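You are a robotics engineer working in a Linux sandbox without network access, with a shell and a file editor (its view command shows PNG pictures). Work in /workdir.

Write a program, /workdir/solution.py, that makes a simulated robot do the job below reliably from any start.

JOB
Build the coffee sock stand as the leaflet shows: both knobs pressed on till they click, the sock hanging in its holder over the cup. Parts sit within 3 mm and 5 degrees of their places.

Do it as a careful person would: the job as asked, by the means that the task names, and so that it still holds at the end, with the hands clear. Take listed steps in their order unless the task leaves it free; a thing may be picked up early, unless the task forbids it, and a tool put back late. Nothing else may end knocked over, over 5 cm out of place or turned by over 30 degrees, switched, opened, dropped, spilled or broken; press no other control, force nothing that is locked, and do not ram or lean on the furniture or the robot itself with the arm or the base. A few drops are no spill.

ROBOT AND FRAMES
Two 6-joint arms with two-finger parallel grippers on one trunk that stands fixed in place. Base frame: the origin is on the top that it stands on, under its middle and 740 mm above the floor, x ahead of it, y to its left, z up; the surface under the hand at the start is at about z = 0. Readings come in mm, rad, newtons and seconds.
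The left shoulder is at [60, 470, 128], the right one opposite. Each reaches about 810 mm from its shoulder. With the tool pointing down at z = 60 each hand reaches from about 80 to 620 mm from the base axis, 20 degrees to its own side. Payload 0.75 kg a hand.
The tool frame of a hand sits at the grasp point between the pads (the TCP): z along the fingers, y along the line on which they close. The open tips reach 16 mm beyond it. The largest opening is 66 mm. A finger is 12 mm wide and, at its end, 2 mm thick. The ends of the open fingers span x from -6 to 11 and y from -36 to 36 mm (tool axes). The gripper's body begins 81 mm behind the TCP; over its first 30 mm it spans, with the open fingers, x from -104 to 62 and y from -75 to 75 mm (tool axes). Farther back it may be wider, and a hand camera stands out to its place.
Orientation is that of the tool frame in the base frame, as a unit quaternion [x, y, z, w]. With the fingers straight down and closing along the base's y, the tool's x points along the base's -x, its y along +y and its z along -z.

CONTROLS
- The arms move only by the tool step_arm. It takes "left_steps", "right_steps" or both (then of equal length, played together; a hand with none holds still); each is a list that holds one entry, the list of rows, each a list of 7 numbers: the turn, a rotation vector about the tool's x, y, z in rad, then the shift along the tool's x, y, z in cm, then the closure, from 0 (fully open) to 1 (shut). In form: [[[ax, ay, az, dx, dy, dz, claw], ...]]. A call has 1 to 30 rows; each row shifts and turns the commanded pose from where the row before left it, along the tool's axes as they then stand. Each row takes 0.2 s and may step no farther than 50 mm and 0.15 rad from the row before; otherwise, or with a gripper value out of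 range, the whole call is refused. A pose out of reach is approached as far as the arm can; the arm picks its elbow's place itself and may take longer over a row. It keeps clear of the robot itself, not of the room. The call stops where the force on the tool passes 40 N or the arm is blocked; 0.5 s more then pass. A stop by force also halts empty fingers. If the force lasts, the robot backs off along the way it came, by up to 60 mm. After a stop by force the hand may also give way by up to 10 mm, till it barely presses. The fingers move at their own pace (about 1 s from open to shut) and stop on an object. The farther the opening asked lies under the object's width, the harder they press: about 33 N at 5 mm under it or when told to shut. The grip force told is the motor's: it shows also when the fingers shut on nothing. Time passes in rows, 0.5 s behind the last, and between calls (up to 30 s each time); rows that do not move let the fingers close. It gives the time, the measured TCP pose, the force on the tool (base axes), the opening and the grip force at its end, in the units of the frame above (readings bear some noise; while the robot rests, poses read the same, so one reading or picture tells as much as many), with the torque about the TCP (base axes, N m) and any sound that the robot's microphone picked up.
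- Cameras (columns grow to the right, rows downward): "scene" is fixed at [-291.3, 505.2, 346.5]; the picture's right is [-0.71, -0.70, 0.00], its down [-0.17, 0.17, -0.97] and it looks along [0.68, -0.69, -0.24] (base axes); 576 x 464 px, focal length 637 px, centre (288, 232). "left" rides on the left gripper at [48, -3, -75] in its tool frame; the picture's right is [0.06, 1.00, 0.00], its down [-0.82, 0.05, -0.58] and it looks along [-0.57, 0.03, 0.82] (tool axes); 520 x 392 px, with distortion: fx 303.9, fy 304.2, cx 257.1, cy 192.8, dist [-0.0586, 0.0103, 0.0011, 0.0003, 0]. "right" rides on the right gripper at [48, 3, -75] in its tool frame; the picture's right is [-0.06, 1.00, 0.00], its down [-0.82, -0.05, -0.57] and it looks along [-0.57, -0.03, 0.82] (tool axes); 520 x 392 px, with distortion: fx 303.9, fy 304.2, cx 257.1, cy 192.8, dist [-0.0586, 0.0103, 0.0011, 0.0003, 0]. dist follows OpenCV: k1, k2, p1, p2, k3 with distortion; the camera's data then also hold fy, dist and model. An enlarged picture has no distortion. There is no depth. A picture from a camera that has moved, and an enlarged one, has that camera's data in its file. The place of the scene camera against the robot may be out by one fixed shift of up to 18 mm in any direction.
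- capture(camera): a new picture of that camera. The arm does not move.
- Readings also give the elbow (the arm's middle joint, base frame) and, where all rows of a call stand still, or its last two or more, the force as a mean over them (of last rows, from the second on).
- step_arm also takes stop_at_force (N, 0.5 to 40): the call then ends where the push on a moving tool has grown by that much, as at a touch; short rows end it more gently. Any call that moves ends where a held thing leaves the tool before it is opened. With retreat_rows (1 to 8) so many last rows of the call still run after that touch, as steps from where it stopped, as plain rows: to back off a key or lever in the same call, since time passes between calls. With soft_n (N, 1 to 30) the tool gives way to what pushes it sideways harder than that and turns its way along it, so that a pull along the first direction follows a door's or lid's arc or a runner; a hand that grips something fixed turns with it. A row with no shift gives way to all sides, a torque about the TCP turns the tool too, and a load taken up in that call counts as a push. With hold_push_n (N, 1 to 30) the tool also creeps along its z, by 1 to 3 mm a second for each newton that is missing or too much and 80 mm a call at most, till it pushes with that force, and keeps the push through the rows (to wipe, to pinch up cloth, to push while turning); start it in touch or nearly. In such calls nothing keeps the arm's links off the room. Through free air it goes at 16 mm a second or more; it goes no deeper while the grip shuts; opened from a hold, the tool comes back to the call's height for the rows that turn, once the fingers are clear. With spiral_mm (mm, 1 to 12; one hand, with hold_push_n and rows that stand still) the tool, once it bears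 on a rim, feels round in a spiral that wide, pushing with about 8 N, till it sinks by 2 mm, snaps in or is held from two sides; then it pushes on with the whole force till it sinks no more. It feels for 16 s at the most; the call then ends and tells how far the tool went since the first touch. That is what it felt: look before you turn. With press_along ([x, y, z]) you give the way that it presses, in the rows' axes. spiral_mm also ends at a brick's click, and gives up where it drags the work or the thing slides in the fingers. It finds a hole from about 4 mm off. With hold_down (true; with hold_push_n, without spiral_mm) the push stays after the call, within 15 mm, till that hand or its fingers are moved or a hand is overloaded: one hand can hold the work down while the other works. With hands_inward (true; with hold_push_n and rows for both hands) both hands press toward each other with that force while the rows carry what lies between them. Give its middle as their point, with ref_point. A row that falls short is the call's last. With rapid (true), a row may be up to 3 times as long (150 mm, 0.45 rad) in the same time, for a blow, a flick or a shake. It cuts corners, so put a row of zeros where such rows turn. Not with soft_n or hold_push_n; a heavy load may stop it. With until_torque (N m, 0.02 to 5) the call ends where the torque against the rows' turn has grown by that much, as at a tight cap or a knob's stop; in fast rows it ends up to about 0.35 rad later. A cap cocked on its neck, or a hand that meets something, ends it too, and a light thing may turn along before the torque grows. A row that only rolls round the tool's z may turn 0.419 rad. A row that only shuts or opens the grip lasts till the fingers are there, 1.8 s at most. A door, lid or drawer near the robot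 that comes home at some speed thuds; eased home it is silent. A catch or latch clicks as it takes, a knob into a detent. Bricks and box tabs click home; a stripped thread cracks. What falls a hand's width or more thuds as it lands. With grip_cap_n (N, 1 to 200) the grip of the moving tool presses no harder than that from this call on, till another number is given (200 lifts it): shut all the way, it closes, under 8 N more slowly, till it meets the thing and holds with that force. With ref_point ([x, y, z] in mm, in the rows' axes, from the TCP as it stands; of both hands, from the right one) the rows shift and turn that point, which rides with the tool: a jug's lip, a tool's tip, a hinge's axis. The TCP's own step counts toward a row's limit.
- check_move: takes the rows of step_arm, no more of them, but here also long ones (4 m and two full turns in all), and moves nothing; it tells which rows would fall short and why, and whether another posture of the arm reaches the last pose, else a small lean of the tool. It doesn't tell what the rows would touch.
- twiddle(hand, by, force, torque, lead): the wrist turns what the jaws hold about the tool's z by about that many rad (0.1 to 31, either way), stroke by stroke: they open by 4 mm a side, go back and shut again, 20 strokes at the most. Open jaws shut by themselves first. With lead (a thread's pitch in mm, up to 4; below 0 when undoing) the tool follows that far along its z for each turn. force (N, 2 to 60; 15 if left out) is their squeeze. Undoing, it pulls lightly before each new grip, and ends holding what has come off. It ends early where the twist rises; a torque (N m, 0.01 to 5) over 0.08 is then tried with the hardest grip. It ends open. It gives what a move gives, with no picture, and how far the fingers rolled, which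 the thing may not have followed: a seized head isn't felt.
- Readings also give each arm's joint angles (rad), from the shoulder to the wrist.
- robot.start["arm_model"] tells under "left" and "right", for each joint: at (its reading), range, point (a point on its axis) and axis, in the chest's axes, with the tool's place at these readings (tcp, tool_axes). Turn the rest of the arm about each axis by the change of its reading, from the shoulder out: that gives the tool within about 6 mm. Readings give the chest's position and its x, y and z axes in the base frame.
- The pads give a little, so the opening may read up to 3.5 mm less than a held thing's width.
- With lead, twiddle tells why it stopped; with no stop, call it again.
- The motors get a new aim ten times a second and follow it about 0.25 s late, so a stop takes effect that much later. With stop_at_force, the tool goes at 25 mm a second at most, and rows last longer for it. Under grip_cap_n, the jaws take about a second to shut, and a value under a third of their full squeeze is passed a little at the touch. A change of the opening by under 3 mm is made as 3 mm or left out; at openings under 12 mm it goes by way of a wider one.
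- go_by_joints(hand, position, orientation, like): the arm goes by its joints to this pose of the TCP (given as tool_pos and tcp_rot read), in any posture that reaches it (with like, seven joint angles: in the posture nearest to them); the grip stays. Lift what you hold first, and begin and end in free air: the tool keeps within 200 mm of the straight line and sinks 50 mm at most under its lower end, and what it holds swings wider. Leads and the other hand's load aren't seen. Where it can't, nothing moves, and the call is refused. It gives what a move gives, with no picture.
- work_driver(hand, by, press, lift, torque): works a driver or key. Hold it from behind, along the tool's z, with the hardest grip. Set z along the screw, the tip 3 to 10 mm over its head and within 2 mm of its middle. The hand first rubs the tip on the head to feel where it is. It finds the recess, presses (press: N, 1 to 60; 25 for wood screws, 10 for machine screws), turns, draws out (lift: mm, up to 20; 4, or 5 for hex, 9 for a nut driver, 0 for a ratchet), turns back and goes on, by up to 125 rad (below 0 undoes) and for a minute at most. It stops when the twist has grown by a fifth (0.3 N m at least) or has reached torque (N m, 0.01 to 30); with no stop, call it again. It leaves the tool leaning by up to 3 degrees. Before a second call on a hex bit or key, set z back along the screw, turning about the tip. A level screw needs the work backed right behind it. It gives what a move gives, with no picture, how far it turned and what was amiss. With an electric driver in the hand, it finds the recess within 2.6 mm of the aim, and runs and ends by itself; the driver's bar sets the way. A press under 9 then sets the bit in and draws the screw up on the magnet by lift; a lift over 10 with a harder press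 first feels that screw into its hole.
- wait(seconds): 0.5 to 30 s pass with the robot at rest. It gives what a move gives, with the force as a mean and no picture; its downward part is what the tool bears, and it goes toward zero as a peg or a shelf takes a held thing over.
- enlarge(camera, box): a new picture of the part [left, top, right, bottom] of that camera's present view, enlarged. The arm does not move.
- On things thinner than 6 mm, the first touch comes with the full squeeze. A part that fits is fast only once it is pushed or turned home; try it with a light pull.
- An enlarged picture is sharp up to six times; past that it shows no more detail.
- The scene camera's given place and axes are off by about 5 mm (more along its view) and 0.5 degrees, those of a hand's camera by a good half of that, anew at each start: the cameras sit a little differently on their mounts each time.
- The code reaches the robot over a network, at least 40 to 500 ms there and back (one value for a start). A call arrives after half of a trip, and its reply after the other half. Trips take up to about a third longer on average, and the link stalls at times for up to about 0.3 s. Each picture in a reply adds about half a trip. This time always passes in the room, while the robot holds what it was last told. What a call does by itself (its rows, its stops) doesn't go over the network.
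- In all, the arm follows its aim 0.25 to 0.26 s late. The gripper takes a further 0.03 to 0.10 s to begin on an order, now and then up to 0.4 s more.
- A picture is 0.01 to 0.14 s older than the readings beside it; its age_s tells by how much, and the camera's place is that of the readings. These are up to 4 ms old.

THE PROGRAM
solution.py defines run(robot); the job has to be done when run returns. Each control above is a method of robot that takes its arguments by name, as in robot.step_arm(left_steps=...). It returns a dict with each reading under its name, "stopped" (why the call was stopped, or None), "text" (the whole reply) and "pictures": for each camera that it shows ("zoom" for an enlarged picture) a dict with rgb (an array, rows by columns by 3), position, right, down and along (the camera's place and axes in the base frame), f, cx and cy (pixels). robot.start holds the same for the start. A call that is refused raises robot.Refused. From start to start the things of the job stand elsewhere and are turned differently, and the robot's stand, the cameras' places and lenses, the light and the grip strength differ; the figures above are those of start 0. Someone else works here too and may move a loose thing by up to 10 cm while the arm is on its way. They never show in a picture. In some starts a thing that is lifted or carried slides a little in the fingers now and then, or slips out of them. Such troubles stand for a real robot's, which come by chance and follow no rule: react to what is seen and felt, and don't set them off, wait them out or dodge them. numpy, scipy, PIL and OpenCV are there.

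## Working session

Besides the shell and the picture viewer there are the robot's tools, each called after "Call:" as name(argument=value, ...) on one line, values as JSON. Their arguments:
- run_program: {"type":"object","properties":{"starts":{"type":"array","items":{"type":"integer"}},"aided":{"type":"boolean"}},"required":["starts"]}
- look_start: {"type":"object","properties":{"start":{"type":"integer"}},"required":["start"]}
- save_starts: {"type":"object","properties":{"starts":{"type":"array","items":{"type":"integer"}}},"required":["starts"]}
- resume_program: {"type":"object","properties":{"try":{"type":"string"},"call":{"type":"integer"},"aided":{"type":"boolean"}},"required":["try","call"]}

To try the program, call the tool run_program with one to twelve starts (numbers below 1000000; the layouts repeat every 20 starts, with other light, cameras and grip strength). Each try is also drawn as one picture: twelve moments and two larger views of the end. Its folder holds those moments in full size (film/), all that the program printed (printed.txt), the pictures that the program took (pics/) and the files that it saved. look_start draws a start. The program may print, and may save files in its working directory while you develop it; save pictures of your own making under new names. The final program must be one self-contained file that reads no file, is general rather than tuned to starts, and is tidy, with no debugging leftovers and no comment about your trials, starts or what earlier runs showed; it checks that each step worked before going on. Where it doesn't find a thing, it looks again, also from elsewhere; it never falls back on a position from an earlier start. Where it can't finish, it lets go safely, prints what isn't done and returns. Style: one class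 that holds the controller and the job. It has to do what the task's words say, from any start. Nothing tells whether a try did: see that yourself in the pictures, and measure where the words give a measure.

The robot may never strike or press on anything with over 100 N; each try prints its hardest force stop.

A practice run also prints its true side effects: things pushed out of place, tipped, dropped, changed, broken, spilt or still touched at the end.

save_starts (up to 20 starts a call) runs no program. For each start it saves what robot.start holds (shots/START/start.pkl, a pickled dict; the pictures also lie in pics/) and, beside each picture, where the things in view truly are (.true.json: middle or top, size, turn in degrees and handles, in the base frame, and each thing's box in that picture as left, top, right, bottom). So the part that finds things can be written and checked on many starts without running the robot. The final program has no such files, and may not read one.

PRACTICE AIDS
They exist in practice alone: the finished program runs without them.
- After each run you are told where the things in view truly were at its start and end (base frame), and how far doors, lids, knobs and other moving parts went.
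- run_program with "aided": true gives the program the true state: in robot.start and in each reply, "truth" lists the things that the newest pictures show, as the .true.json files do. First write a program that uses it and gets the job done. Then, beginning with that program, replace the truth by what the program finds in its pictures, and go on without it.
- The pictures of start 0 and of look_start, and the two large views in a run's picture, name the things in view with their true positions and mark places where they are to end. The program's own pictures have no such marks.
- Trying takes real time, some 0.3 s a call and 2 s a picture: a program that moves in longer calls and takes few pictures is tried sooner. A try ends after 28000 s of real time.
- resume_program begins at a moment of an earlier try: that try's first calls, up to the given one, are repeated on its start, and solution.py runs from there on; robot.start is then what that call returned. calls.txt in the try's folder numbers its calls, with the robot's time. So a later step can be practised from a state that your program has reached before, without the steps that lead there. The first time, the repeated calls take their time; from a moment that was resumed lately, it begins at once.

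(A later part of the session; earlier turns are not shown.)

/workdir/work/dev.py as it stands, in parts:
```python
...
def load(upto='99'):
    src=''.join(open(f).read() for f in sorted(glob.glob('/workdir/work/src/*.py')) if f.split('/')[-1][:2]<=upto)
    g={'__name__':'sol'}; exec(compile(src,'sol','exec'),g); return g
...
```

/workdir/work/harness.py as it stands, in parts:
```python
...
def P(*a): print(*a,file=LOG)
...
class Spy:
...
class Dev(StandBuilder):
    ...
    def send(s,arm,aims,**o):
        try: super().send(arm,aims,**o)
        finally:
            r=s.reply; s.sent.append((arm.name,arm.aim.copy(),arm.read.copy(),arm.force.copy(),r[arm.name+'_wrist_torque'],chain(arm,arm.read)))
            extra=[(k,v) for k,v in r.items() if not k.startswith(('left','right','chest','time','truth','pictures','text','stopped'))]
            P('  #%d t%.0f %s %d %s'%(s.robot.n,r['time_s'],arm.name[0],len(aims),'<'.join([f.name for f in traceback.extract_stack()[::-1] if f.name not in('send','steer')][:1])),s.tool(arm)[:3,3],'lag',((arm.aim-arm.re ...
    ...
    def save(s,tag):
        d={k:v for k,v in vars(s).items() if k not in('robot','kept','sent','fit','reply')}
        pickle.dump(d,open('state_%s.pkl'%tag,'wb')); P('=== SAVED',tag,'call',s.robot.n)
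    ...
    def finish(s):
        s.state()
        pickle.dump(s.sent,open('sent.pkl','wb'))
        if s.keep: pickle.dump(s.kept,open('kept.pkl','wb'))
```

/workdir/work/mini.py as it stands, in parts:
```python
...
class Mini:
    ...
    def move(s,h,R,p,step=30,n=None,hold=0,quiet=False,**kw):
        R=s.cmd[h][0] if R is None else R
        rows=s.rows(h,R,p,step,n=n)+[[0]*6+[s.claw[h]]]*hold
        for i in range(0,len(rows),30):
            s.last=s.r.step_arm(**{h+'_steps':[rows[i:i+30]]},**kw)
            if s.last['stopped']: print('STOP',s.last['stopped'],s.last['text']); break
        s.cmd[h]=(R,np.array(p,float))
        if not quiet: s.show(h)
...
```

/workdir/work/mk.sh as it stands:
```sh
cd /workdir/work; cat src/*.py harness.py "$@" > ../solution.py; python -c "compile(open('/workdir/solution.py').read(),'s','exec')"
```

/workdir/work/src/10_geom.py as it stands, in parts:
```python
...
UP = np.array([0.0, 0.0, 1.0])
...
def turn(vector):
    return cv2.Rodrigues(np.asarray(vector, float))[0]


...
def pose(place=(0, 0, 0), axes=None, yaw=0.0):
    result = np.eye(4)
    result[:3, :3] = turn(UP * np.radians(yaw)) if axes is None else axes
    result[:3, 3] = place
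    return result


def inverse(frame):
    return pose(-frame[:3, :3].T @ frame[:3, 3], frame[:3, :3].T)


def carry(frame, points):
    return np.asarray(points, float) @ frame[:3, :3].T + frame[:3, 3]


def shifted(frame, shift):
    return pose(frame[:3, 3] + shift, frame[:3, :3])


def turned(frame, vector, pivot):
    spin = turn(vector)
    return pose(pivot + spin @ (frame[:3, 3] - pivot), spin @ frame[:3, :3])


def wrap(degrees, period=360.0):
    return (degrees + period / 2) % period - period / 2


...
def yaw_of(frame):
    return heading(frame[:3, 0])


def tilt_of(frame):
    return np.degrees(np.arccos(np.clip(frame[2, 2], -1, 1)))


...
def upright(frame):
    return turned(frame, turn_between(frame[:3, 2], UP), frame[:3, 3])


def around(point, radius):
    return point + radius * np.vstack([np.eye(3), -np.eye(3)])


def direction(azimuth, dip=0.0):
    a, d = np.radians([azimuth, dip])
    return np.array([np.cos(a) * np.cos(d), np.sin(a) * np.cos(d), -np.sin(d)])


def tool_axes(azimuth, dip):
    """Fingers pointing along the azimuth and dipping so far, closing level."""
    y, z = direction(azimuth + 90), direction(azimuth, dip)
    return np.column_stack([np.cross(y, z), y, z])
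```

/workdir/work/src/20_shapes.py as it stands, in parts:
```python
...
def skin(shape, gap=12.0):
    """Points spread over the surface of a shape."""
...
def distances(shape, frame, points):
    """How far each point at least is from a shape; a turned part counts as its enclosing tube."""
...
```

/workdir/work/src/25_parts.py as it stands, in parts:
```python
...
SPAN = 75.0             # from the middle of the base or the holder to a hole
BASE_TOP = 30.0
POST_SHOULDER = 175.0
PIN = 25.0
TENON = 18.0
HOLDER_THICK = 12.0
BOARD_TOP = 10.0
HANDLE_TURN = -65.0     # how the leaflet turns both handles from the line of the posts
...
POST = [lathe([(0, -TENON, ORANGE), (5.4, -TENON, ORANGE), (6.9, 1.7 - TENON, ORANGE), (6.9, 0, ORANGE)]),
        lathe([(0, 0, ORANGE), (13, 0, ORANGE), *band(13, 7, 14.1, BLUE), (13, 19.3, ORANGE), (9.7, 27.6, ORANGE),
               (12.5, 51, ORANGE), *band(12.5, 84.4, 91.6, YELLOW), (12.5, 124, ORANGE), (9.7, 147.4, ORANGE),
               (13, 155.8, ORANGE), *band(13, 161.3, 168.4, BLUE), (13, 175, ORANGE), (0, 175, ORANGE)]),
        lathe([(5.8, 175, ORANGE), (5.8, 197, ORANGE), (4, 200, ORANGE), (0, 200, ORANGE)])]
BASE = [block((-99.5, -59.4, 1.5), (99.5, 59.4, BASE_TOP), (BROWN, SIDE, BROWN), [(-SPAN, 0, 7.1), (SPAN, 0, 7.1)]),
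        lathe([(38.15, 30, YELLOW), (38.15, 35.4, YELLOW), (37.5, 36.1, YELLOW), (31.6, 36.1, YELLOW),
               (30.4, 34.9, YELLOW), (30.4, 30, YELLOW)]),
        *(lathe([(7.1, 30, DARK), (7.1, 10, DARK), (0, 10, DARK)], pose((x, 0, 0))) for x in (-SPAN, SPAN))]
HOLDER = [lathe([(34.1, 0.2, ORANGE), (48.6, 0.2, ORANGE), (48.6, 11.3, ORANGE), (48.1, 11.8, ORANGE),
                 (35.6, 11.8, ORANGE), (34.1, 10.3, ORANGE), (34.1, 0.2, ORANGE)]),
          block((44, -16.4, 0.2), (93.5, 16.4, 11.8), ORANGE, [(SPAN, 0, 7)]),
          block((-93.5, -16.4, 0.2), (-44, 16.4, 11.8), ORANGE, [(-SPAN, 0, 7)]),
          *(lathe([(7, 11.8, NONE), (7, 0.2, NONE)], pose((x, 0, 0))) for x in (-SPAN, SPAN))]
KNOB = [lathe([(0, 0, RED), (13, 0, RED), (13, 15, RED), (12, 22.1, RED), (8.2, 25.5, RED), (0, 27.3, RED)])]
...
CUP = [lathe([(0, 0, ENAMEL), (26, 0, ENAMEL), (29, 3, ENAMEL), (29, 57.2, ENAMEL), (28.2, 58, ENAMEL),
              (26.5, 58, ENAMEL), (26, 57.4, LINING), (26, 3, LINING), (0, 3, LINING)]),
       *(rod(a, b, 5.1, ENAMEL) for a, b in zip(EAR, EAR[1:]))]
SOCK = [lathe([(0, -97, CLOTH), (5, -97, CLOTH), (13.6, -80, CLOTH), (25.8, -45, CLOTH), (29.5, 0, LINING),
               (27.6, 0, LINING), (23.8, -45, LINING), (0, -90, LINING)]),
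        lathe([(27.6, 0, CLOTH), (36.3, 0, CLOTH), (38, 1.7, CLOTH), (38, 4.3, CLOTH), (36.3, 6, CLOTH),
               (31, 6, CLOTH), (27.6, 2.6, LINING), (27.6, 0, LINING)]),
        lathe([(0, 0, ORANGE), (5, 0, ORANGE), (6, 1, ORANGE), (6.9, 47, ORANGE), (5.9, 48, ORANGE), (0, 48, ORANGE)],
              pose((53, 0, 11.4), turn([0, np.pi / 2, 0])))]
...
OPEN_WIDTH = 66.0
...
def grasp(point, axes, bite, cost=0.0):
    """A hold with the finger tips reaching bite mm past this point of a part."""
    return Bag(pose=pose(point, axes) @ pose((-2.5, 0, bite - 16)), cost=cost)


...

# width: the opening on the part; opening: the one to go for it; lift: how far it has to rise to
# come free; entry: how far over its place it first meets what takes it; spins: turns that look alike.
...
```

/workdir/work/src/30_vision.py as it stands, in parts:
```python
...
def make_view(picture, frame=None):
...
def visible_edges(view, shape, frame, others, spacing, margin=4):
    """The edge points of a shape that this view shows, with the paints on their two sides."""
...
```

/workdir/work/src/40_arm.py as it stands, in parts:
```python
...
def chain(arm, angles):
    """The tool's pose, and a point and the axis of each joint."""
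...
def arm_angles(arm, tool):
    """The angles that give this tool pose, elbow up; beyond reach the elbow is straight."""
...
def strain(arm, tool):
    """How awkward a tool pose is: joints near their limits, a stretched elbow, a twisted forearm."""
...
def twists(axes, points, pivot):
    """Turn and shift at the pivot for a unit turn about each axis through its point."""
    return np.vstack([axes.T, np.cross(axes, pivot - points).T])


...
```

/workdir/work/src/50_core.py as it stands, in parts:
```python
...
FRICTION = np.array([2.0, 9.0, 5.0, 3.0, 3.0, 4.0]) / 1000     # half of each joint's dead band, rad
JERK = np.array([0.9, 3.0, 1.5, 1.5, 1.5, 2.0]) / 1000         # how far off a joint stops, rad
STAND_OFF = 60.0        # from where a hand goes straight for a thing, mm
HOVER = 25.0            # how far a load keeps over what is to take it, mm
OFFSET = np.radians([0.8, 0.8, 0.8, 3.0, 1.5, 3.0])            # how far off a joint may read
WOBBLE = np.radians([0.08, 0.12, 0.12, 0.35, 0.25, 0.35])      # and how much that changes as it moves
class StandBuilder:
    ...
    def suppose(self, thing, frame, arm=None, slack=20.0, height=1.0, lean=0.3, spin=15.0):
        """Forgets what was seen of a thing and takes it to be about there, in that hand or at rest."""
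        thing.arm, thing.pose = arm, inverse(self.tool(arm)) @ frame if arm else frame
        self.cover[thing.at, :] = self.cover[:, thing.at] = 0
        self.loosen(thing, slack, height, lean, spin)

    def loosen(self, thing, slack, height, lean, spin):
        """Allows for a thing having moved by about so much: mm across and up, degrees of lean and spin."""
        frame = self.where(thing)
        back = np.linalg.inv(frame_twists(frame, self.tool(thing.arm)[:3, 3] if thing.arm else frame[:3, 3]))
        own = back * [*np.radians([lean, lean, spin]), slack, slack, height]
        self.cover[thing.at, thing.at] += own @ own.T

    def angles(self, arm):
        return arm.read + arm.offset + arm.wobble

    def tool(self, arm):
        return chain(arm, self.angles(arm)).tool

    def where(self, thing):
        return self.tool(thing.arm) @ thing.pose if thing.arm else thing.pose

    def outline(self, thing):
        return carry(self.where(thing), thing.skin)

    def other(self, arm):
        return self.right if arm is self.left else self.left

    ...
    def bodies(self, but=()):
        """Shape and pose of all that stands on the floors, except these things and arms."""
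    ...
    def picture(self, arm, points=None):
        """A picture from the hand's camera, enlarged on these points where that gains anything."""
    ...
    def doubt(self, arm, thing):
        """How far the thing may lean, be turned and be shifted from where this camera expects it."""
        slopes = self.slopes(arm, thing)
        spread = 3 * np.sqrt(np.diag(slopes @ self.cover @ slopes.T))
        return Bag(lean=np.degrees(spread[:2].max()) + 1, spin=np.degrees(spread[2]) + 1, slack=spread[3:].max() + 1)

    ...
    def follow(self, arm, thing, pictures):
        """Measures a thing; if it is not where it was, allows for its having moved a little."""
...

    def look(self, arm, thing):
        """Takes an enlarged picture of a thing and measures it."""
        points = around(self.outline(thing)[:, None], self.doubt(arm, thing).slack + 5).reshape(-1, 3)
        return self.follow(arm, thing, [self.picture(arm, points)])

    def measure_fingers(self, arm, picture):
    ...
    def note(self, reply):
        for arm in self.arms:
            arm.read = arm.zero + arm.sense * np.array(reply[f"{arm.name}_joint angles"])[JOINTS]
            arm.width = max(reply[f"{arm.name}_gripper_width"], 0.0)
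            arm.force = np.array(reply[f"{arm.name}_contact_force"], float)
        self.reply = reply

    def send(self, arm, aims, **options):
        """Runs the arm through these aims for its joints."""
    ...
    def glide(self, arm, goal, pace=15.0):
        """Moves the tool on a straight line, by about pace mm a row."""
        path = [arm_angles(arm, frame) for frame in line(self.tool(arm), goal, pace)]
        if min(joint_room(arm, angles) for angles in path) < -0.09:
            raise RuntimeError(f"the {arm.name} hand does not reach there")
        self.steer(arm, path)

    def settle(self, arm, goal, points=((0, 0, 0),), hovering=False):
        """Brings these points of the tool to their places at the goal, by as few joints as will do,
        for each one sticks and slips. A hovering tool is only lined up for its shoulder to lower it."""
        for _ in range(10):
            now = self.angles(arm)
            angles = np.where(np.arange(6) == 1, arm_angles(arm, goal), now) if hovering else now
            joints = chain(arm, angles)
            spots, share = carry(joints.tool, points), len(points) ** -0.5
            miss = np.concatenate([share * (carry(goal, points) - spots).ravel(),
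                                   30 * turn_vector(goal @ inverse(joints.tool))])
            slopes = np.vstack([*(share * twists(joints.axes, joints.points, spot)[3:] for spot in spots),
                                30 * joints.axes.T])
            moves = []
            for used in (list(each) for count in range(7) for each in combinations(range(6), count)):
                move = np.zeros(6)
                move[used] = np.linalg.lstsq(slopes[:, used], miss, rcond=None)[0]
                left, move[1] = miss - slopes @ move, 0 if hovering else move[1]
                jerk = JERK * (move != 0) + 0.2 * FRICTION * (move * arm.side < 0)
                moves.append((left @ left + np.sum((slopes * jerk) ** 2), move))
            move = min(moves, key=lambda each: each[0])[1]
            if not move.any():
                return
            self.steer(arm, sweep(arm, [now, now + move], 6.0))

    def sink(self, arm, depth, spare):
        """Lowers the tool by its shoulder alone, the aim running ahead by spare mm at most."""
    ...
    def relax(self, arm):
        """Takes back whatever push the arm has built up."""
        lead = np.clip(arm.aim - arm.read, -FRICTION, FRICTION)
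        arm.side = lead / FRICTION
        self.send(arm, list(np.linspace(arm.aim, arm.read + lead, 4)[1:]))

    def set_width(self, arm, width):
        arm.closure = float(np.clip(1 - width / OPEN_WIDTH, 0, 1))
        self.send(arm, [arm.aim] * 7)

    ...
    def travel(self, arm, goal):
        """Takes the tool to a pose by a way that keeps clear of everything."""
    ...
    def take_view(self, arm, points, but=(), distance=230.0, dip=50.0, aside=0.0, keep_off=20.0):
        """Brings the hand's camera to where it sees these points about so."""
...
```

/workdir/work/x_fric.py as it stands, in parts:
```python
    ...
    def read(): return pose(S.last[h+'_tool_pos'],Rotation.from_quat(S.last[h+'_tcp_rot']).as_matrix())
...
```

```bash
cd /workdir/work; python - <<'E'
import json,glob,numpy as np
for s in range(20):
    th={}
    for f in sorted(glob.glob(f'/workdir/shots/{s}/pics/*.true.json')):
        d=json.load(open(f)); d=d if isinstance(d,list) else d.get('things',d)
        for t in d: th[(t['name'],tuple(t['centre']))]=t
    def loc(board,name,off=0):
        b=[t for t in th.values() if t['name']==board]
        if not b: return None
        b=b[0]; a=np.radians(b['yaw']); R=np.array([[np.cos(a),np.sin(a)],[-np.sin(a),np.cos(a)]])
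        return [(R@(np.array(t['centre'][:2])-b['centre'][:2]-off*np.array([np.cos(np.radians(t['yaw'])),np.sin(np.radians(t['yaw']))]))).round().astype(int).tolist()+[int(t['yaw']-b['yaw'])] for t in th.values() if t['name']==name]
    print(s,[(int(t['centre'][0]),int(t['centre'][1]),int(t['yaw'])) for t in th.values() if 'board' in t['name']],loc('post board','turned post'),loc('post board','post knob'),loc('post board','little enamel cup',18.5),loc('sock board','sock holder'),loc('sock board','coffee sock',33.5))
E
```

```text
0 [(290, 140, -90), (291, -346, -86)] [[-55, 60, 0], [20, 60, 0]] [[-65, -65, 0], [-65, -7, 0]] [[43, -12, -5]] [[0, -55, 0]] [[-45, 60, 0]]
1 [(238, 184, -90), (253, -282, -79)] [[-55, 60, 0], [20, 60, 0]] [[-65, -65, 0], [-65, -7, 0]] [[24, -45, 0]] [[0, -55, 0]] [[-44, 60, 0]]
2 [(340, 240, -90), (359, -238, -85)] [[-55, 60, 0], [20, 60, 0]] [[-65, -65, 0], [-65, -7, 0]] [[36, -21, 193]] [[-1, -55, 0]] [[-45, 59, 0]]
3 [(341, 186, -95), (350, -300, -90)] [[-56, 59, 0], [19, 60, 0]] [[-65, -66, 0], [-22, -31, -64]] [[56, -48, -29]] [[0, -55, 0]] [[-44, 60, 0]]
4 [(290, 190, -90), (297, -301, -85)] [[-55, 60, 0], [20, 60, 0]] [[-65, -65, 0], [-35, -7, 224]] [[49, -28, 36]] [[0, -55, 0]] [[-44, 59, 0]]
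5 [(352, -301, -89), (340, 190, -90)] [[-55, 60, 0], [20, 60, 0]] [[-65, -65, 0], [-51, -12, 129]] [[25, -45, 0]] [[0, -55, 0]] [[-44, 60, 0]]
6 [(298, 183, -90), (310, -301, -87), (300, 420, -90)] [[-55, 60, 0], [20, 60, 0]] [[-47, -66, 203], [-6, 15, -16]] [[25, -45, 0]] [[0, -55, 0]] [[-45, 61, 0]]
7 [(340, 190, -90), (350, -300, -90)] [[-55, 60, 0], [20, 60, 0]] [[-65, -65, 0], [-13, 17, 15]] [[34, -62, -18]] [[0, -55, 0]] [[-44, 60, 0]]
8 [(290, 190, -90), (299, -289, -90)] [[-55, 60, 0], [20, 60, 0]] [[-65, -65, 0], [-65, -7, 0]] [[40, -23, 195]] [[0, -55, 0]] [[-44, 60, 0]]
9 [(340, 190, -90), (360, -303, -80)] [[-55, 60, 0], [20, 60, 0]] [[46, 14, 86], [-60, -35, 195]] [[25, -45, 0]] [[0, -55, 0]] [[-45, 60, 0]]
10 [(290, 240, -90), (276, -286, -87)] [[-55, 60, 0], [20, 60, 0]] [[-37, -55, 13], [-65, -7, 0]] [[25, -45, 0]] [[0, -55, 0]] [[47, 66, 165]]
11 [(294, 126, -89), (285, -352, -90)] [[-55, 59, 0], [20, 60, 0]] [[-65, -66, 0], [-37, 13, 121]] [[44, -18, 1]] [[-1, -55, 0]] [[-44, 60, 0]]
12 [(340, 190, -90), (367, -310, -77)] [[-55, 60, 0], [20, 60, 0]] [[-41, -56, 173], [69, 33, 32]] [[25, -45, 0]] [[0, -54, 0]] [[-45, 60, 0]]
13 [(232, 278, -91), (238, -209, -80)] [[-55, 59, 0], [20, 59, 0]] [[-34, -16, 165], [14, 14, 75]] [[25, -45, 0]] [[-1, -55, 0]] [[-46, 60, 0]]
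14 [(291, 131, -94), (307, -344, -91)] [[-55, 59, 0], [20, 61, 0]] [[-65, -66, 0], [-65, -8, 0]] [[3, -6, -31]] [[0, -55, 0]] [[-45, 61, 0]]
15 [(340, 240, -90), (372, -260, -70)] [[-55, 60, 0], [20, 60, 0]] [[-65, -65, 0], [-65, -7, 0]] [[-1, -54, 16]] [[0, -55, 0]] [[-46, 60, 0]]
16 [(340, 190, -90), (350, -300, -90)] [[-55, 60, 0], [20, 60, 0]] [[-65, -65, 0], [13, 15, 211]] [[25, -45, 0]] [[0, -55, 0]] [[-45, 60, 0]]
17 [(342, 184, -98), (341, -295, -95)] [[-55, 59, 0], [20, 59, 0]] [[-64, -66, 0], [-65, -8, 0]] [[65, -38, 174]] [[0, -55, 0]] [[-45, 60, 0]]
18 [(240, 240, -90), (256, -255, -83)] [[-55, 60, 0], [20, 60, 0]] [[-57, -38, 125], [37, 15, 137]] [[25, -45, 0]] [[0, -55, 0]] [[-45, 60, 0]]
19 [(297, 229, -90), (297, -262, -69)] [[-55, 60, 0], [20, 60, 0]] [[-66, -65, 0], [-66, -7, 0]] [[30, -5, -19]] [[0, -55, 0]] [[-45, 60, 0]]
```

```bash
cd /workdir/work; python - <<'E'
import json,glob
names={}
for s in range(20):
    for f in sorted(glob.glob(f'/workdir/shots/{s}/pics/*.true.json')):
        d=json.load(open(f)); d=d if isinstance(d,list) else d.get('things',d)
        for t in d: names.setdefault(t['name'],{})[s]=(t.get('centre'),t.get('size'))
for n,v in names.items():
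    if len(v)<15: print(n,v)
E
python - <<'E'
import re
p='/workdir/work/src/25_parts.py'; s=open(p).read()
a=s.index("# width: the opening on the part")
s=s[:a]+'''# width: the opening on the part; opening: the one to go for it; near: how far short of its hold
# the finger tips are still clear of it; lift: how far it has to rise to come free; entry: how far
# over its place it has to be lined up; spins: the turns after which it looks the same.
KINDS = {
    "base": Bag(shape=BASE, width=7.5, opening=28.0, near=14.0, lift=4.0, entry=0.0, spins=(0, 180),
                grasps=[grasp(34.3 * direction(a) + 33 * UP, tool_axes(a + side, 90), 2.5)
                        for a in AROUND for side in (-90, 90)]),
    "post": Bag(shape=POST, width=26.0, opening=50.0, near=22.0, lift=43.0, entry=TENON, spins=AROUND,
                grasps=[grasp(165 * UP, tool_axes(a, dip), 9, abs(dip - 55) / 30)
                        for a in AROUND for dip in (70, 55, 40, 25)]),
    "cup": Bag(shape=CUP, width=58.0, opening=OPEN_WIDTH, near=38.0, lift=35.0, entry=6.0, spins=(0,),
               grasps=[grasp(42 * UP, tool_axes(a + side, dip), 10, abs(a) / 60)
                       for a in range(-45, 46, 15) for side in (0, 180) for dip in (35, 45, 55, 70, 90)]),
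    "holder": Bag(shape=HOLDER, width=14.5, opening=34.0, near=22.0, lift=30.0, entry=PIN, spins=(0, 180),
                  grasps=[grasp(41.4 * direction(a + half) + 6 * UP, tool_axes(a + side, dip), bite, (7 - bite) / 2)
                          for a in (38, 55, 72, 90, 108, 125, 142) for half in (0, 180) for side in (-90, 90)
                          for dip in (105, 90, 75, 60, 45) for bite in (7, 2)]),
    "knob": Bag(shape=KNOB, width=26.0, opening=44.0, near=25.0, lift=30.0, entry=PIN - HOLDER_THICK, spins=AROUND,
                grasps=[grasp(10 * UP, tool_axes(a, dip), 4, abs(dip - 60) / 40)
                        for a in AROUND for dip in (90, 75, 60, 45)]),
    "sock": Bag(shape=SOCK, width=12.5, opening=36.0, near=22.0, lift=125.0, entry=4.0, spins=(0,),
                grasps=[grasp((68, 0, 11.4), turn([np.radians(roll), 0, 0]) @ tool_axes(a, dip), 9, abs(roll) / 60)
                        for a in (0, 180) for dip in (50, 65, 80, 95, 110) for roll in range(-45, 46, 15)]),
}


'''
open(p,'w').write(s)

p='/workdir/work/src/50_core.py'; s=open(p).read()
s=s.replace('''JERK = np''','''STIFFNESS = np.array([43.0, 265.0, 227.0, 10.4, 37.0, 10.4]) * 1000     # N mm per rad
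JERK = np''')
s=s.replace('''HOVER = 25.0            # how far a load keeps over what is to take it, mm
''','')
s=s.replace('''    def settle(self, arm, goal, points=((0, 0, 0),), hovering=False):''','''    def settle(self, arm, goal, within, points=((0, 0, 0),), hovering=False):''')
s=s.replace('''            if not move.any():
                return''','''            if np.linalg.norm(miss) < within or not move.any():
                return''')
s=s.replace('''    def look(self, arm, thing):
        """Takes an enlarged picture of a thing and measures it."""
        points = around(self.outline(thing)[:, None], self.doubt(arm, thing).slack + 5).reshape(-1, 3)
        return self.follow(arm, thing, [self.picture(arm, points)])
''','''    def shows(self, arm, thing):
        """Whether enough of a thing should be in this hand's view to measure it."""
        view = make_view(arm.lens, self.tool(arm) @ arm.mount)
        return len(visible_edges(view, thing.shape, self.where(thing), self.bodies([thing]), 2.0).points) > 30

    def watch(self, arm, things, points):
        """Measures those things that show in one picture, enlarged on the points; true if all do."""
        shown = [thing for thing in things if self.shows(arm, thing)]
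        pictures = [self.picture(arm, points)] if shown else []
        return sum(self.follow(arm, thing, pictures) for thing in shown) == len(things)

    def look(self, arm, thing):
        return self.watch(arm, [thing], around(self.outline(thing), self.doubt(arm, thing).slack + 5))
''')
open(p,'w').write(s)
p='/workdir/work/src/10_geom.py'; s=open(p).read()
s=s.replace('''def around(point, radius):
    return point + radius * np.vstack([np.eye(3), -np.eye(3)])''','''def around(points, radius):
    return (np.reshape(points, (-1, 1, 3)) + radius * np.vstack([np.eye(3), -np.eye(3)])).reshape(-1, 3)''')
open(p,'w').write(s)
E
cat > src/70_hands.py <<'E'
    # ----- taking and setting down -----

    def plan(self, thing, start, goals, rise):
        """The easiest arm, grasp and goal for taking a thing from the start to one of the goals."""
        known = {}

        def once(rate, arm, tool, lift):
            key = (rate, arm.name, lift, (tool.round(2) + 0.0).tobytes())
            if key not in known:
                known[key] = rate(arm, tool, lift)
            return known[key]

        def stops(tool, lift):
            return [tool, shifted(tool, lift * UP), tool @ pose((0, 0, -STAND_OFF))]

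        def effort(arm, tool, lift):
            return strain(arm, tool) + 0.2 * sum(strain(arm, stop) for stop in stops(tool, lift)[1:])

        def risk(arm, tool, lift):
            path = [arm_angles(arm, stop) for stop in (*stops(tool, lift), tool @ pose((0, 0, -STAND_OFF / 2)))]
            floor, rest = self.gaps(arm, path, thing.opening, but=[thing, self.other(arm)])
            return np.inf if min(floor, rest) < 0.3 else 6 * max(0.0, 1 - rest / 15) ** 2

        choices = []
        for arm in self.arms:
            for hold in thing.grasps:
                take = (arm, start @ hold.pose, thing.lift)
                if once(effort, *take) < np.inf:
                    for goal in goals:
                        put = (arm, goal @ hold.pose, rise)
                        choices.append((hold.cost + 0.6 * once(effort, *take) + once(effort, *put), take, put, hold, goal))
        best = Bag(cost=np.inf)
        for cost, take, put, hold, goal in sorted(choices, key=lambda each: each[0]):
            if cost >= best.cost:
                break
            cost += once(risk, *take)
            if cost < best.cost and cost + once(risk, *put) < best.cost:
                best = Bag(cost=cost + once(risk, *put), arm=take[0], hold=hold.pose, goal=goal)
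        return best

    def room(self, thing, frame):
        """How far a thing would be from all others if it stood there."""
        points = carry(frame, thing.skin)
        return min(distances(shape, place, points).min() for shape, place in self.bodies([thing, *self.arms]))

    def stop_over(self, thing, goals, rise):
        """The best plan for setting a thing down turned, so that the next grasp takes it to a goal."""
        best, middle = Bag(total=np.inf), self.outline(thing).mean(0)
        for shift in ((0, 0, 0), *(30 * direction(a) for a in range(0, 360, 90))):
            for spin in range(0, 360, 30):
                via = shifted(turned(thing.pose, np.radians(spin) * UP, middle), shift)
                if self.room(thing, via) > 12 and self.level(carry(via, thing.skin)) == self.level(self.outline(thing)):
                    onward = self.plan(thing, via, goals, rise).cost
                    if onward < best.total:
                        first = self.plan(thing, thing.pose, [via], thing.lift)
                        first.total = first.cost + onward
                        best = min(best, first, key=lambda each: each.total)
            if best.total < 4:
                break
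        return best

    def level(self, points):
        """The height of the floor under the lowest of these points; nan if they straddle a board's edge."""
        foot = points[points[:, 2] < points[:, 2].min() + 2] * [1, 1, 0] + UP * BOARD_TOP / 2
        gaps = np.min([distances(shape, frame, foot) for shape, frame in self.floors[1:]], 0)
        return BOARD_TOP if gaps.max() < -4 else 0.0 if gaps.min() > 8 else np.nan

    def take(self, arm, thing, hold):
        """Grips a thing and lifts it free."""
        self.set_width(arm, thing.opening)
        expected = thing.pose
        self.travel(arm, thing.pose @ hold @ pose((0, 0, -STAND_OFF)))
        if not self.look(arm, thing) or np.abs(self.outline(thing) - carry(expected, thing.skin)).max() > 15:
            raise RuntimeError(f"the {thing.name} is no longer where it was")
        self.glide(arm, thing.pose @ hold @ pose((0, 0, -thing.near - 3)))
        if not self.look(arm, thing):
            raise RuntimeError(f"the {thing.name} is no longer where it was")
        self.settle(arm, thing.pose @ hold @ pose((0, 0, -thing.near)), 2.0)
        self.glide(arm, thing.pose @ hold @ pose((0, 0, -2)), 5)
        self.settle(arm, thing.pose @ hold, 1.5)
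        self.set_width(arm, 0)
        if abs(arm.width - thing.width) > 4:
            raise RuntimeError(f"the fingers missed the {thing.name}")
        self.relax(arm)
        held = inverse(self.tool(arm)) @ thing.pose
        held[1, 3] -= carry(held, hold[:3, 3])[1]
        self.suppose(thing, self.tool(arm) @ held, arm, slack=1.5, height=1.5, lean=2, spin=3)
        arm.load, top = thing, shifted(self.tool(arm), thing.lift * UP)
        self.glide(arm, top, 8)
        if self.tool(arm)[2, 3] < top[2, 3] - 5:
            self.glide(arm, top, 8)
        self.check_hold(arm)

    def check_hold(self, arm):
        """Measures how the load sits in the hand."""
        thing = arm.load
        if abs(arm.width - thing.width) > 7:
            raise RuntimeError(f"the {thing.name} has slipped out of the fingers")
        self.loosen(thing, 0.3, 0.3, 0.3, 0.3)
        return self.look(arm, thing)

    def let_go(self, arm, frame):
        """Opens the fingers on a load that now rests there, and draws the hand back."""
        thing, arm.load = arm.load, None
        self.relax(arm)
        self.suppose(thing, frame, slack=1.5, height=1.0, lean=0.7, spin=3)
        self.set_width(arm, thing.opening)
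        self.glide(arm, self.tool(arm) @ pose((0, 0, -STAND_OFF)), 10)

    def set_down(self, arm, frame):
        """Puts the load down there on a floor."""
        thing = arm.load
        self.travel(arm, shifted(frame, thing.lift * UP) @ inverse(thing.pose))
        self.check_hold(arm)
        self.glide(arm, shifted(frame, 6 * UP) @ inverse(thing.pose), 8)
        self.sink(arm, self.where(thing)[2, 3] - frame[2, 3] + 4, 5)
        self.let_go(arm, shifted(frame, (self.where(thing) - frame)[:3, 3] * [1, 1, 0]))

    def press(self, arm):
        """Pushes straight down, harder and harder, till there is a click."""
        joints, start, reading = chain(arm, self.angles(arm)), arm.aim, arm.force[2]
        per_newton = -twists(joints.axes, joints.points, joints.tool[:3, 3])[5] / STIFFNESS
        for force in range(4, 37, 4):
            self.send(arm, list(np.linspace(arm.aim, start + force * per_newton, 3)[1:]))
            if "click" in self.reply["text"] or np.linalg.norm(arm.force) > 33:
                break
        clicked = "click" in self.reply["text"]
        self.send(arm, list(np.linspace(arm.aim, start, 5)[1:]))
        return clicked

E
cat > src/80_job.py <<'E'
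    # ----- the job -----

    def place(self, seat):
        """Where a part is to rest: its place on the base, shifted as the parts under it are."""
        base = upright(self.base.pose)
        goal = base @ seat.pose
        for under in seat.on:
            if under.seat:
                level = UP * (seat.pose[2, 3] - under.seat.pose[2, 3])
                goal = shifted(goal, (carry(under.pose, level) - carry(base @ under.seat.pose, level)) / len(seat.on))
        return goal

    def misfit(self, thing, seat):
        """How far a thing is beside and over its place (mm), and how far it leans and is turned (degrees)."""
        off = inverse(self.place(seat)) @ self.where(thing)
        spin = 0.0 if thing.spins == AROUND else abs(wrap(yaw_of(off), 360 / len(thing.spins)))
        return Bag(beside=np.hypot(off[0, 3], off[1, 3]), over=np.max((carry(off, seat.keys) - seat.keys)[:, 2]),
                   lean=tilt_of(off), spin=spin)

    def seat_load(self, arm, seat, spin):
        """Lines the load up over its place, with the other hand looking on, and lowers it in."""
        thing, eye = arm.load, self.other(arm)

        def goal(height):
            place = self.place(seat) @ pose(yaw=spin)
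            return shifted(place, height * UP) @ inverse(thing.pose)

        def zone():
            return around(carry(self.place(seat), seat.keys) + 0.7 * thing.entry * UP, seat.zone)

        self.travel(arm, goal(seat.rise))
        self.check_hold(arm)
        self.take_view(eye, zone(), [thing, *seat.on], seat.distance, seat.dip, keep_off=35)
        for attempt in range(8):
            self.watch(eye, [*seat.on, thing], zone())
            self.glide(arm, goal(thing.entry + 9), 8)
            self.watch(arm, [*seat.on, thing], zone())
            for _ in range(3):
                self.settle(arm, goal(thing.entry), 0.5, carry(thing.pose, seat.keys), hovering=True)
                before = carry(self.where(thing), seat.keys)
                self.watch(eye, [thing], zone())
                if np.abs(carry(self.where(thing), seat.keys) - before)[:, :2].max() < 0.5:
                    break
            self.sink(arm, self.misfit(thing, seat).over - thing.entry + 6, 9)
            self.loosen(thing, 0.3, 1.0, 0.3, 0.3)
            self.watch(eye, [thing], zone())
            if self.misfit(thing, seat).over < max(thing.entry - 3, 2.5):
                break
            self.relax(arm)
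            self.glide(arm, goal(thing.entry + 25), 8)
            self.check_hold(arm)
        else:
            raise RuntimeError(f"the {thing.name} does not go into its place")
        if thing.name == "knob":
            self.press(arm)
        elif self.misfit(thing, seat).over > 3:
            self.glide(arm, goal(1), 4)
            self.sink(arm, self.misfit(thing, seat).over + 1.5, 5)
        self.watch(eye, [thing], zone())
        self.let_go(arm, self.place(seat) @ pose(yaw=spin))
        thing.seat = seat
        self.watch(eye, [*seat.on, thing], zone())
        self.misfit(thing, seat)
        self.travel(eye, eye.rest)

    def install(self, thing, seat):
        for _ in range(3):
            arm = min(self.arms, key=lambda each: np.linalg.norm(thing.pose[:3, 3] - each.shoulder))
            self.take_view(arm, self.outline(thing), [thing])
            self.look(arm, thing)
            goals = [self.place(seat) @ pose(yaw=spin) for spin in thing.spins]
            plan = self.plan(thing, thing.pose, goals, seat.rise)
            first = self.stop_over(thing, goals, seat.rise) if plan.cost > 5 else Bag(total=np.inf)
            if first.total + 2 < plan.cost:
                self.take(first.arm, thing, first.hold)
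                self.set_down(first.arm, first.goal)
            elif plan.cost < np.inf:
                self.take(plan.arm, thing, plan.hold)
                self.seat_load(plan.arm, seat, yaw_of(inverse(self.place(seat)) @ plan.goal))
                return self.travel(plan.arm, plan.arm.rest)
        raise RuntimeError(f"no way to take the {thing.name} to its place")

    def seats(self):
        """The leaflet's steps after the base: each part with its place on the base and what it rests on."""
        def seat(place, on, rise, keys=((0, 0, 0),), yaw=0.0, zone=40.0, distance=220.0, dip=35.0):
            return Bag(pose=pose(place, yaw=yaw), on=on, rise=rise, keys=np.array(keys, float),
                       zone=zone, distance=distance, dip=dip)

        top, ends = BASE_TOP + POST_SHOULDER, (SPAN, -SPAN)
        return [*((post, seat((x, 0, BASE_TOP), [self.base], 43, [(0, 0, -TENON)])) for post, x in zip(self.posts, ends)),
                (self.cup, seat((0, 0, BASE_TOP), [self.base], 31, yaw=HANDLE_TURN, zone=70)),
                (self.holder, seat((0, 0, top), self.posts, 50, [(x, 0, 0) for x in ends], distance=260, dip=25)),
                *((knob, seat((x, 0, top + HOLDER_THICK), [post], 38, distance=200, dip=20))
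                  for knob, post, x in zip(self.knobs, self.posts, ends)),
                (self.sock, seat((0, 0, top + HOLDER_THICK), [self.holder], 122, yaw=HANDLE_TURN, zone=90, distance=260))]
E
cat > x_res.py <<'E'
def restore(robot,path):
    s=Dev.__new__(Dev); s.kept=[]; s.sent=[]; s.robot=Spy(robot)
    vars(s).update(pickle.load(open(path,'rb')))
    s.robot.n=CALL
    for t in s.things:
        if t.name in KINDS: vars(t).update(vars(KINDS[t.name])); t.skin=skin(t.shape)
    s.steps=s.seats()
    for t,seat in s.steps:
        if t.seat: t.seat=seat
    s.note(robot.start)
    return s
def run(robot):
    s=restore(robot,STATE)
    try:
        for i,(t,seat) in enumerate(s.steps):
            if not t.seat:
                s.save(i); s.install(t,seat)
    except Exception: P(traceback.format_exc()); print(traceback.format_exc()[-400:])
    s.finish()
E
cat > res.sh <<'E'
# usage: res.sh RUN TAG
cd /workdir/work
c=$(grep "=== SAVED $2 " ../runs/$1/log.txt | tail -1 | awk '{print $NF}')
echo "STATE='/workdir/runs/$1/state_$2.pkl'; CALL=$c" > x_tmp.py
sh mk.sh x_tmp.py ${3:-x_res.py}; echo call $c
E
sed -i "s/            extra=\[(k,v)/            if not getattr(s,'told',0) and 'click' in r['text']: s.told=1; P(r['text'])\n            extra=[(k,v)/" harness.py
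sh res.sh 017_start8 2; tail -3 ../runs/017_start8/calls.txt | cut -c1-200
```

```text
brown mailer {6: ([300.0, -50.0, -106.0], [196.0, 123.0, 3.0]), 10: ([300.0, 0.0, -106.0], [196.0, 123.0, 3.0]), 15: ([350.0, 0.0, -106.0], [196.0, 123.0, 3.0])}
board {6: ([300.0, 420.0, -103.0], [130.0, 260.0, 10.0])}
brown mailer right outer wall {11: ([300.0, -234.0, -106.0], None), 15: ([350.0, -134.0, -106.0], None)}
call 166
166 233.5 s step_arm
167 236.2 s step_arm
168 236.3 s enlarge
```

Call:
resume_program(try="017_start8", call=166, aided=true)

```text
start 8: the program ran to its end; ended at 375 s after 48 calls; force stops 0; side effects: none; picture: runs/018_start8/film.png
truly, at the start (base frame, mm): sock stand base middle [278.0, -46.0, 18.0], turned 58.0 degrees; turned post middle [350.0, 245.0, 121.0], turned -90.0 degrees; turned post middle [350.0, 170.0, 121.0], turned -90.0 degrees; sock holder middle [244.0, -289.0, 26.0], turned -90.0 degrees; coffee sock middle [359.0, -278.0, 71.0], turned -90.0 degrees; little enamel cup middle [262.0, 168.0, 39.0], turned 105.0 degrees; post knob middle [225.0, 255.0, 24.0], turned -90.0 degrees; post knob middle [283.0, 255.0, 24.0], turned -90.0 degrees; post board middle [290.0, 190.0, 15.0], turned -90.0 degrees; sock board middle [299.0, -289.0, 55.0], turned -90.0 degrees; sock stand leaflet middle [630.0, -11.0, 133.0], turned -91.0 degrees
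truly, at the end (base frame, mm): sock stand base middle [226.0, -41.0, 18.0], turned 16.0 degrees; turned post middle [155.0, -62.0, 121.0], turned -135.0 degrees; turned post middle [299.0, -20.0, 121.0], turned -149.0 degrees; sock holder middle [244.0, -289.0, 26.0], turned -90.0 degrees; coffee sock middle [359.0, -278.0, 71.0], turned -90.0 degrees; little enamel cup middle [239.0, -54.0, 59.0], turned -48.0 degrees; post knob middle [225.0, 255.0, 24.0], turned -90.0 degrees; post knob middle [283.0, 255.0, 24.0], turned -90.0 degrees; sock board middle [299.0, -289.0, 55.0], turned -90.0 degrees; post board middle [290.0, 190.0, 15.0], turned -90.0 degrees
t):
  File "solution.py", line 1386, in run
    s.save(i); s.install(t,seat)
               ~~~~~~~~~^^^^^^^^
  File "solution.py", line 1275, in install
    self.take(plan.arm, thing, plan.hold)
    ~~~~~~~~~^^^^^^^^^^^^^^^^^^^^^^^^^^^^
  File "solution.py", line 1144, in take
    raise RuntimeError(f"the {thing.name} is no longer where it was")
RuntimeError: the holder is no longer where it was
```

```bash
cd /workdir/runs/018_start8; grep -v '^  #' log.txt | cut -c1-200 | head -50; grep '^  #' log.txt | cut -c1-110 | sed -n '1,60p'
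```

```text
=== SAVED 2 call 166
#168 L cup ok s0.90 n316 sl12 su1 [ 0.3 -0.1  0.1] [ 0.2  0.5 -1.5] -> (266.9 150.0 9.8) y105.2 t0.1 T(262 168 39 105 0)
PLAN cup none 0.3s
PLAN cup none 0.3s
PLAN cup none 0.2s
PLAN cup none 0.3s
PLAN cup none 0.4s
PLAN cup none 0.5s
PLAN cup none 0.4s
PLAN cup none 0.4s
PLAN cup none 0.4s
PLAN cup none 0.4s
PLAN cup none 0.4s
PLAN cup none 0.4s
PLAN cup none 0.3s
PLAN cup none 0.2s
PLAN cup none 0.4s
PLAN cup none 0.4s
PLAN cup none 0.4s
PLAN cup none 0.3s
PLAN cup none 0.3s
PLAN cup none 0.3s
PLAN cup none 0.3s
PLAN cup none 0.4s
PLAN cup none 0.4s
PLAN cup none 0.4s
PLAN cup none 0.4s
PLAN cup none 0.4s
PLAN cup none 0.3s
PLAN cup none 0.4s
PLAN cup none 0.4s
PLAN cup none 0.3s
PLAN cup none 0.3s
PLAN cup none 0.3s
PLAN cup none 0.4s
PLAN cup none 0.5s
PLAN cup none 0.4s
PLAN cup none 0.4s
PLAN cup none 0.4s
PLAN cup none 0.4s
PLAN cup none 0.4s
PLAN cup none 0.4s
PLAN cup none 0.3s
PLAN cup none 0.3s
PLAN cup none 0.2s
PLAN cup none 0.3s
PLAN cup none 0.4s
PLAN cup none 0.5s
PLAN cup none 0.4s
PLAN cup none 0.5s
  #167 t236 l 10 travel [223.3 239.7 150.4] lag [-10  18   4   0  -3  -6] F [0 0 4] w 49.6   
  #169 t257 l 2 travel [222.4 238.2 149.1] lag [-3 18  5 -9 -1  1] F [1 0 5] w 49.6   
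  #171 t277 l 2 travel [222.2 238.5 148.9] lag [-2 18  0 -2  4 -3] F [ 0 -1  3] w 49.6   
  #173 t298 l 7 set_width [221.9 238.4 148.2] lag [-2 16  0  0  4 -3] F [0 2 1] w 65.6   
  #174 t299 l 6 travel [270.2 150.3 115.7] lag [ -8  14 -12  -2   8  -8] F [-4  7 -2] w 65.6   
  #176 t301 l 3 glide [268.7 147.  101.9] lag [-8 18  5 -5 -4 -4] F [ 1 -2  3] w 65.6   
  #178 t303 l 3 settle [267.2 147.3  95. ] lag [-4 16  5  2 -3  4] F [ 1 -1  4] w 65.6   
  #179 t305 l 9 glide [270.2 147.8  59.8] lag [ 0 13  9 -4 -3  3] F [ 1 -2  3] w 65.6   
  #180 t306 l 2 settle [268.3 148.5  58.5] lag [  0  13  11 -10  -9   2] F [ 1 -1  4] w 65.6   
  #181 t308 l 7 set_width [268.3 148.7  57.4] lag [-3 13  7 -4 -3 -7] F [-1 -1  7] w 56.4   
  #182 t310 l 3 relax [268.3 148.7  57.4] lag [-2  9  5 -3 -3  3] F [-2  1  5] w 56.4   
  #183 t311 l 6 glide [267.5 149.8  85.8] lag [ -2 -24  -8  -2   4   2] F [ 0  0 -6] w 56.4   
  #184 t312 l 2 glide [268.8 148.5  92.9] lag [ -2 -25  -5  -3   3   2] F [-1  1 -7] w 56.4   
  #187 t325 l 40 travel [225.1 -36.7 116.9] lag [  1   7  -1  -7 -13   4] F [-5 13 -3] w 56.4   
  #189 t330 r 23 travel [ 318.1 -144.5  142.9] lag [ -1  14 -10   3  -5   0] F [-7 -5 -2] w 66.0   
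  #191 t333 l 5 glide [226.2 -40.4  92.5] lag [  5   2  22 -17 -13  -1] F [ 0 -3  3] w 56.4   
  #194 t335 l 4 sink [225.8 -38.7  85.7] lag [  3  10   6 -14   1  -1] F [ 1 -3  4] w 56.4   
  #195 t336 l 4 sink [225.3 -38.2  78.2] lag [  2   8   4 -10   3   1] F [-2  5  0] w 56.4   
  #196 t338 l 4 sink [225.3 -38.2  78.2] lag [  2  11   4 -10   3   1] F [0 1 2] w 56.4   
  #197 t339 l 4 sink [225.1 -37.7  78.2] lag [  2  13   6 -10  -2  -1] F [-4 11  1] w 56.4   
  #198 t340 l 4 sink [225.1 -37.7  77.3] lag [  2  12  10 -10  -6  -1] F [-4 12  2] w 56.4   
  #201 t342 l 3 relax [225.6 -37.6  77.9] lag [ 2  7 10 -3 -8 -1] F [-5 13  0] w 56.4   
  #202 t345 l 7 set_width [227.7 -37.4  77.9] lag [  2   7  10 -14  -6  -1] F [-1  3  2] w 66.0   
  #203 t347 l 7 glide [227.3 -39.5 137.4] lag [  1   5   3 -12  -1   0] F [-5 15 -4] w 66.0   
  #205 t352 r 23 travel [ 223.1 -307.2  327.8] lag [ 6 -2 -1 -3  7 10] F [4 2 2] w 66.0   
  #207 t361 l 37 travel [222.1 306.1 328.4] lag [-2 -6  8  0  2 -4] F [ 4 -3  4] w 66.0   
  #208 t364 r 10 travel [ 188.8 -350.7  143.2] lag [10 -1  2 -5  6  9] F [3 4 4] w 66.0   
  #210 t367 r 7 set_width [ 188.7 -349.8  143.4] lag [ 3 -1  2  0  9  1] F [5 3 3] w 33.8   
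  #211 t373 r 27 travel [ 199.9 -286.7   93.6] lag [ 1 16 -8  4 10  3] F [-4 -7 -3] w 33.8   
  #213 t375 r 4 glide [ 203.2 -293.6   61.5] lag [-5 19  5  8 -4 -4] F [0 2 4] w 33.8   
```

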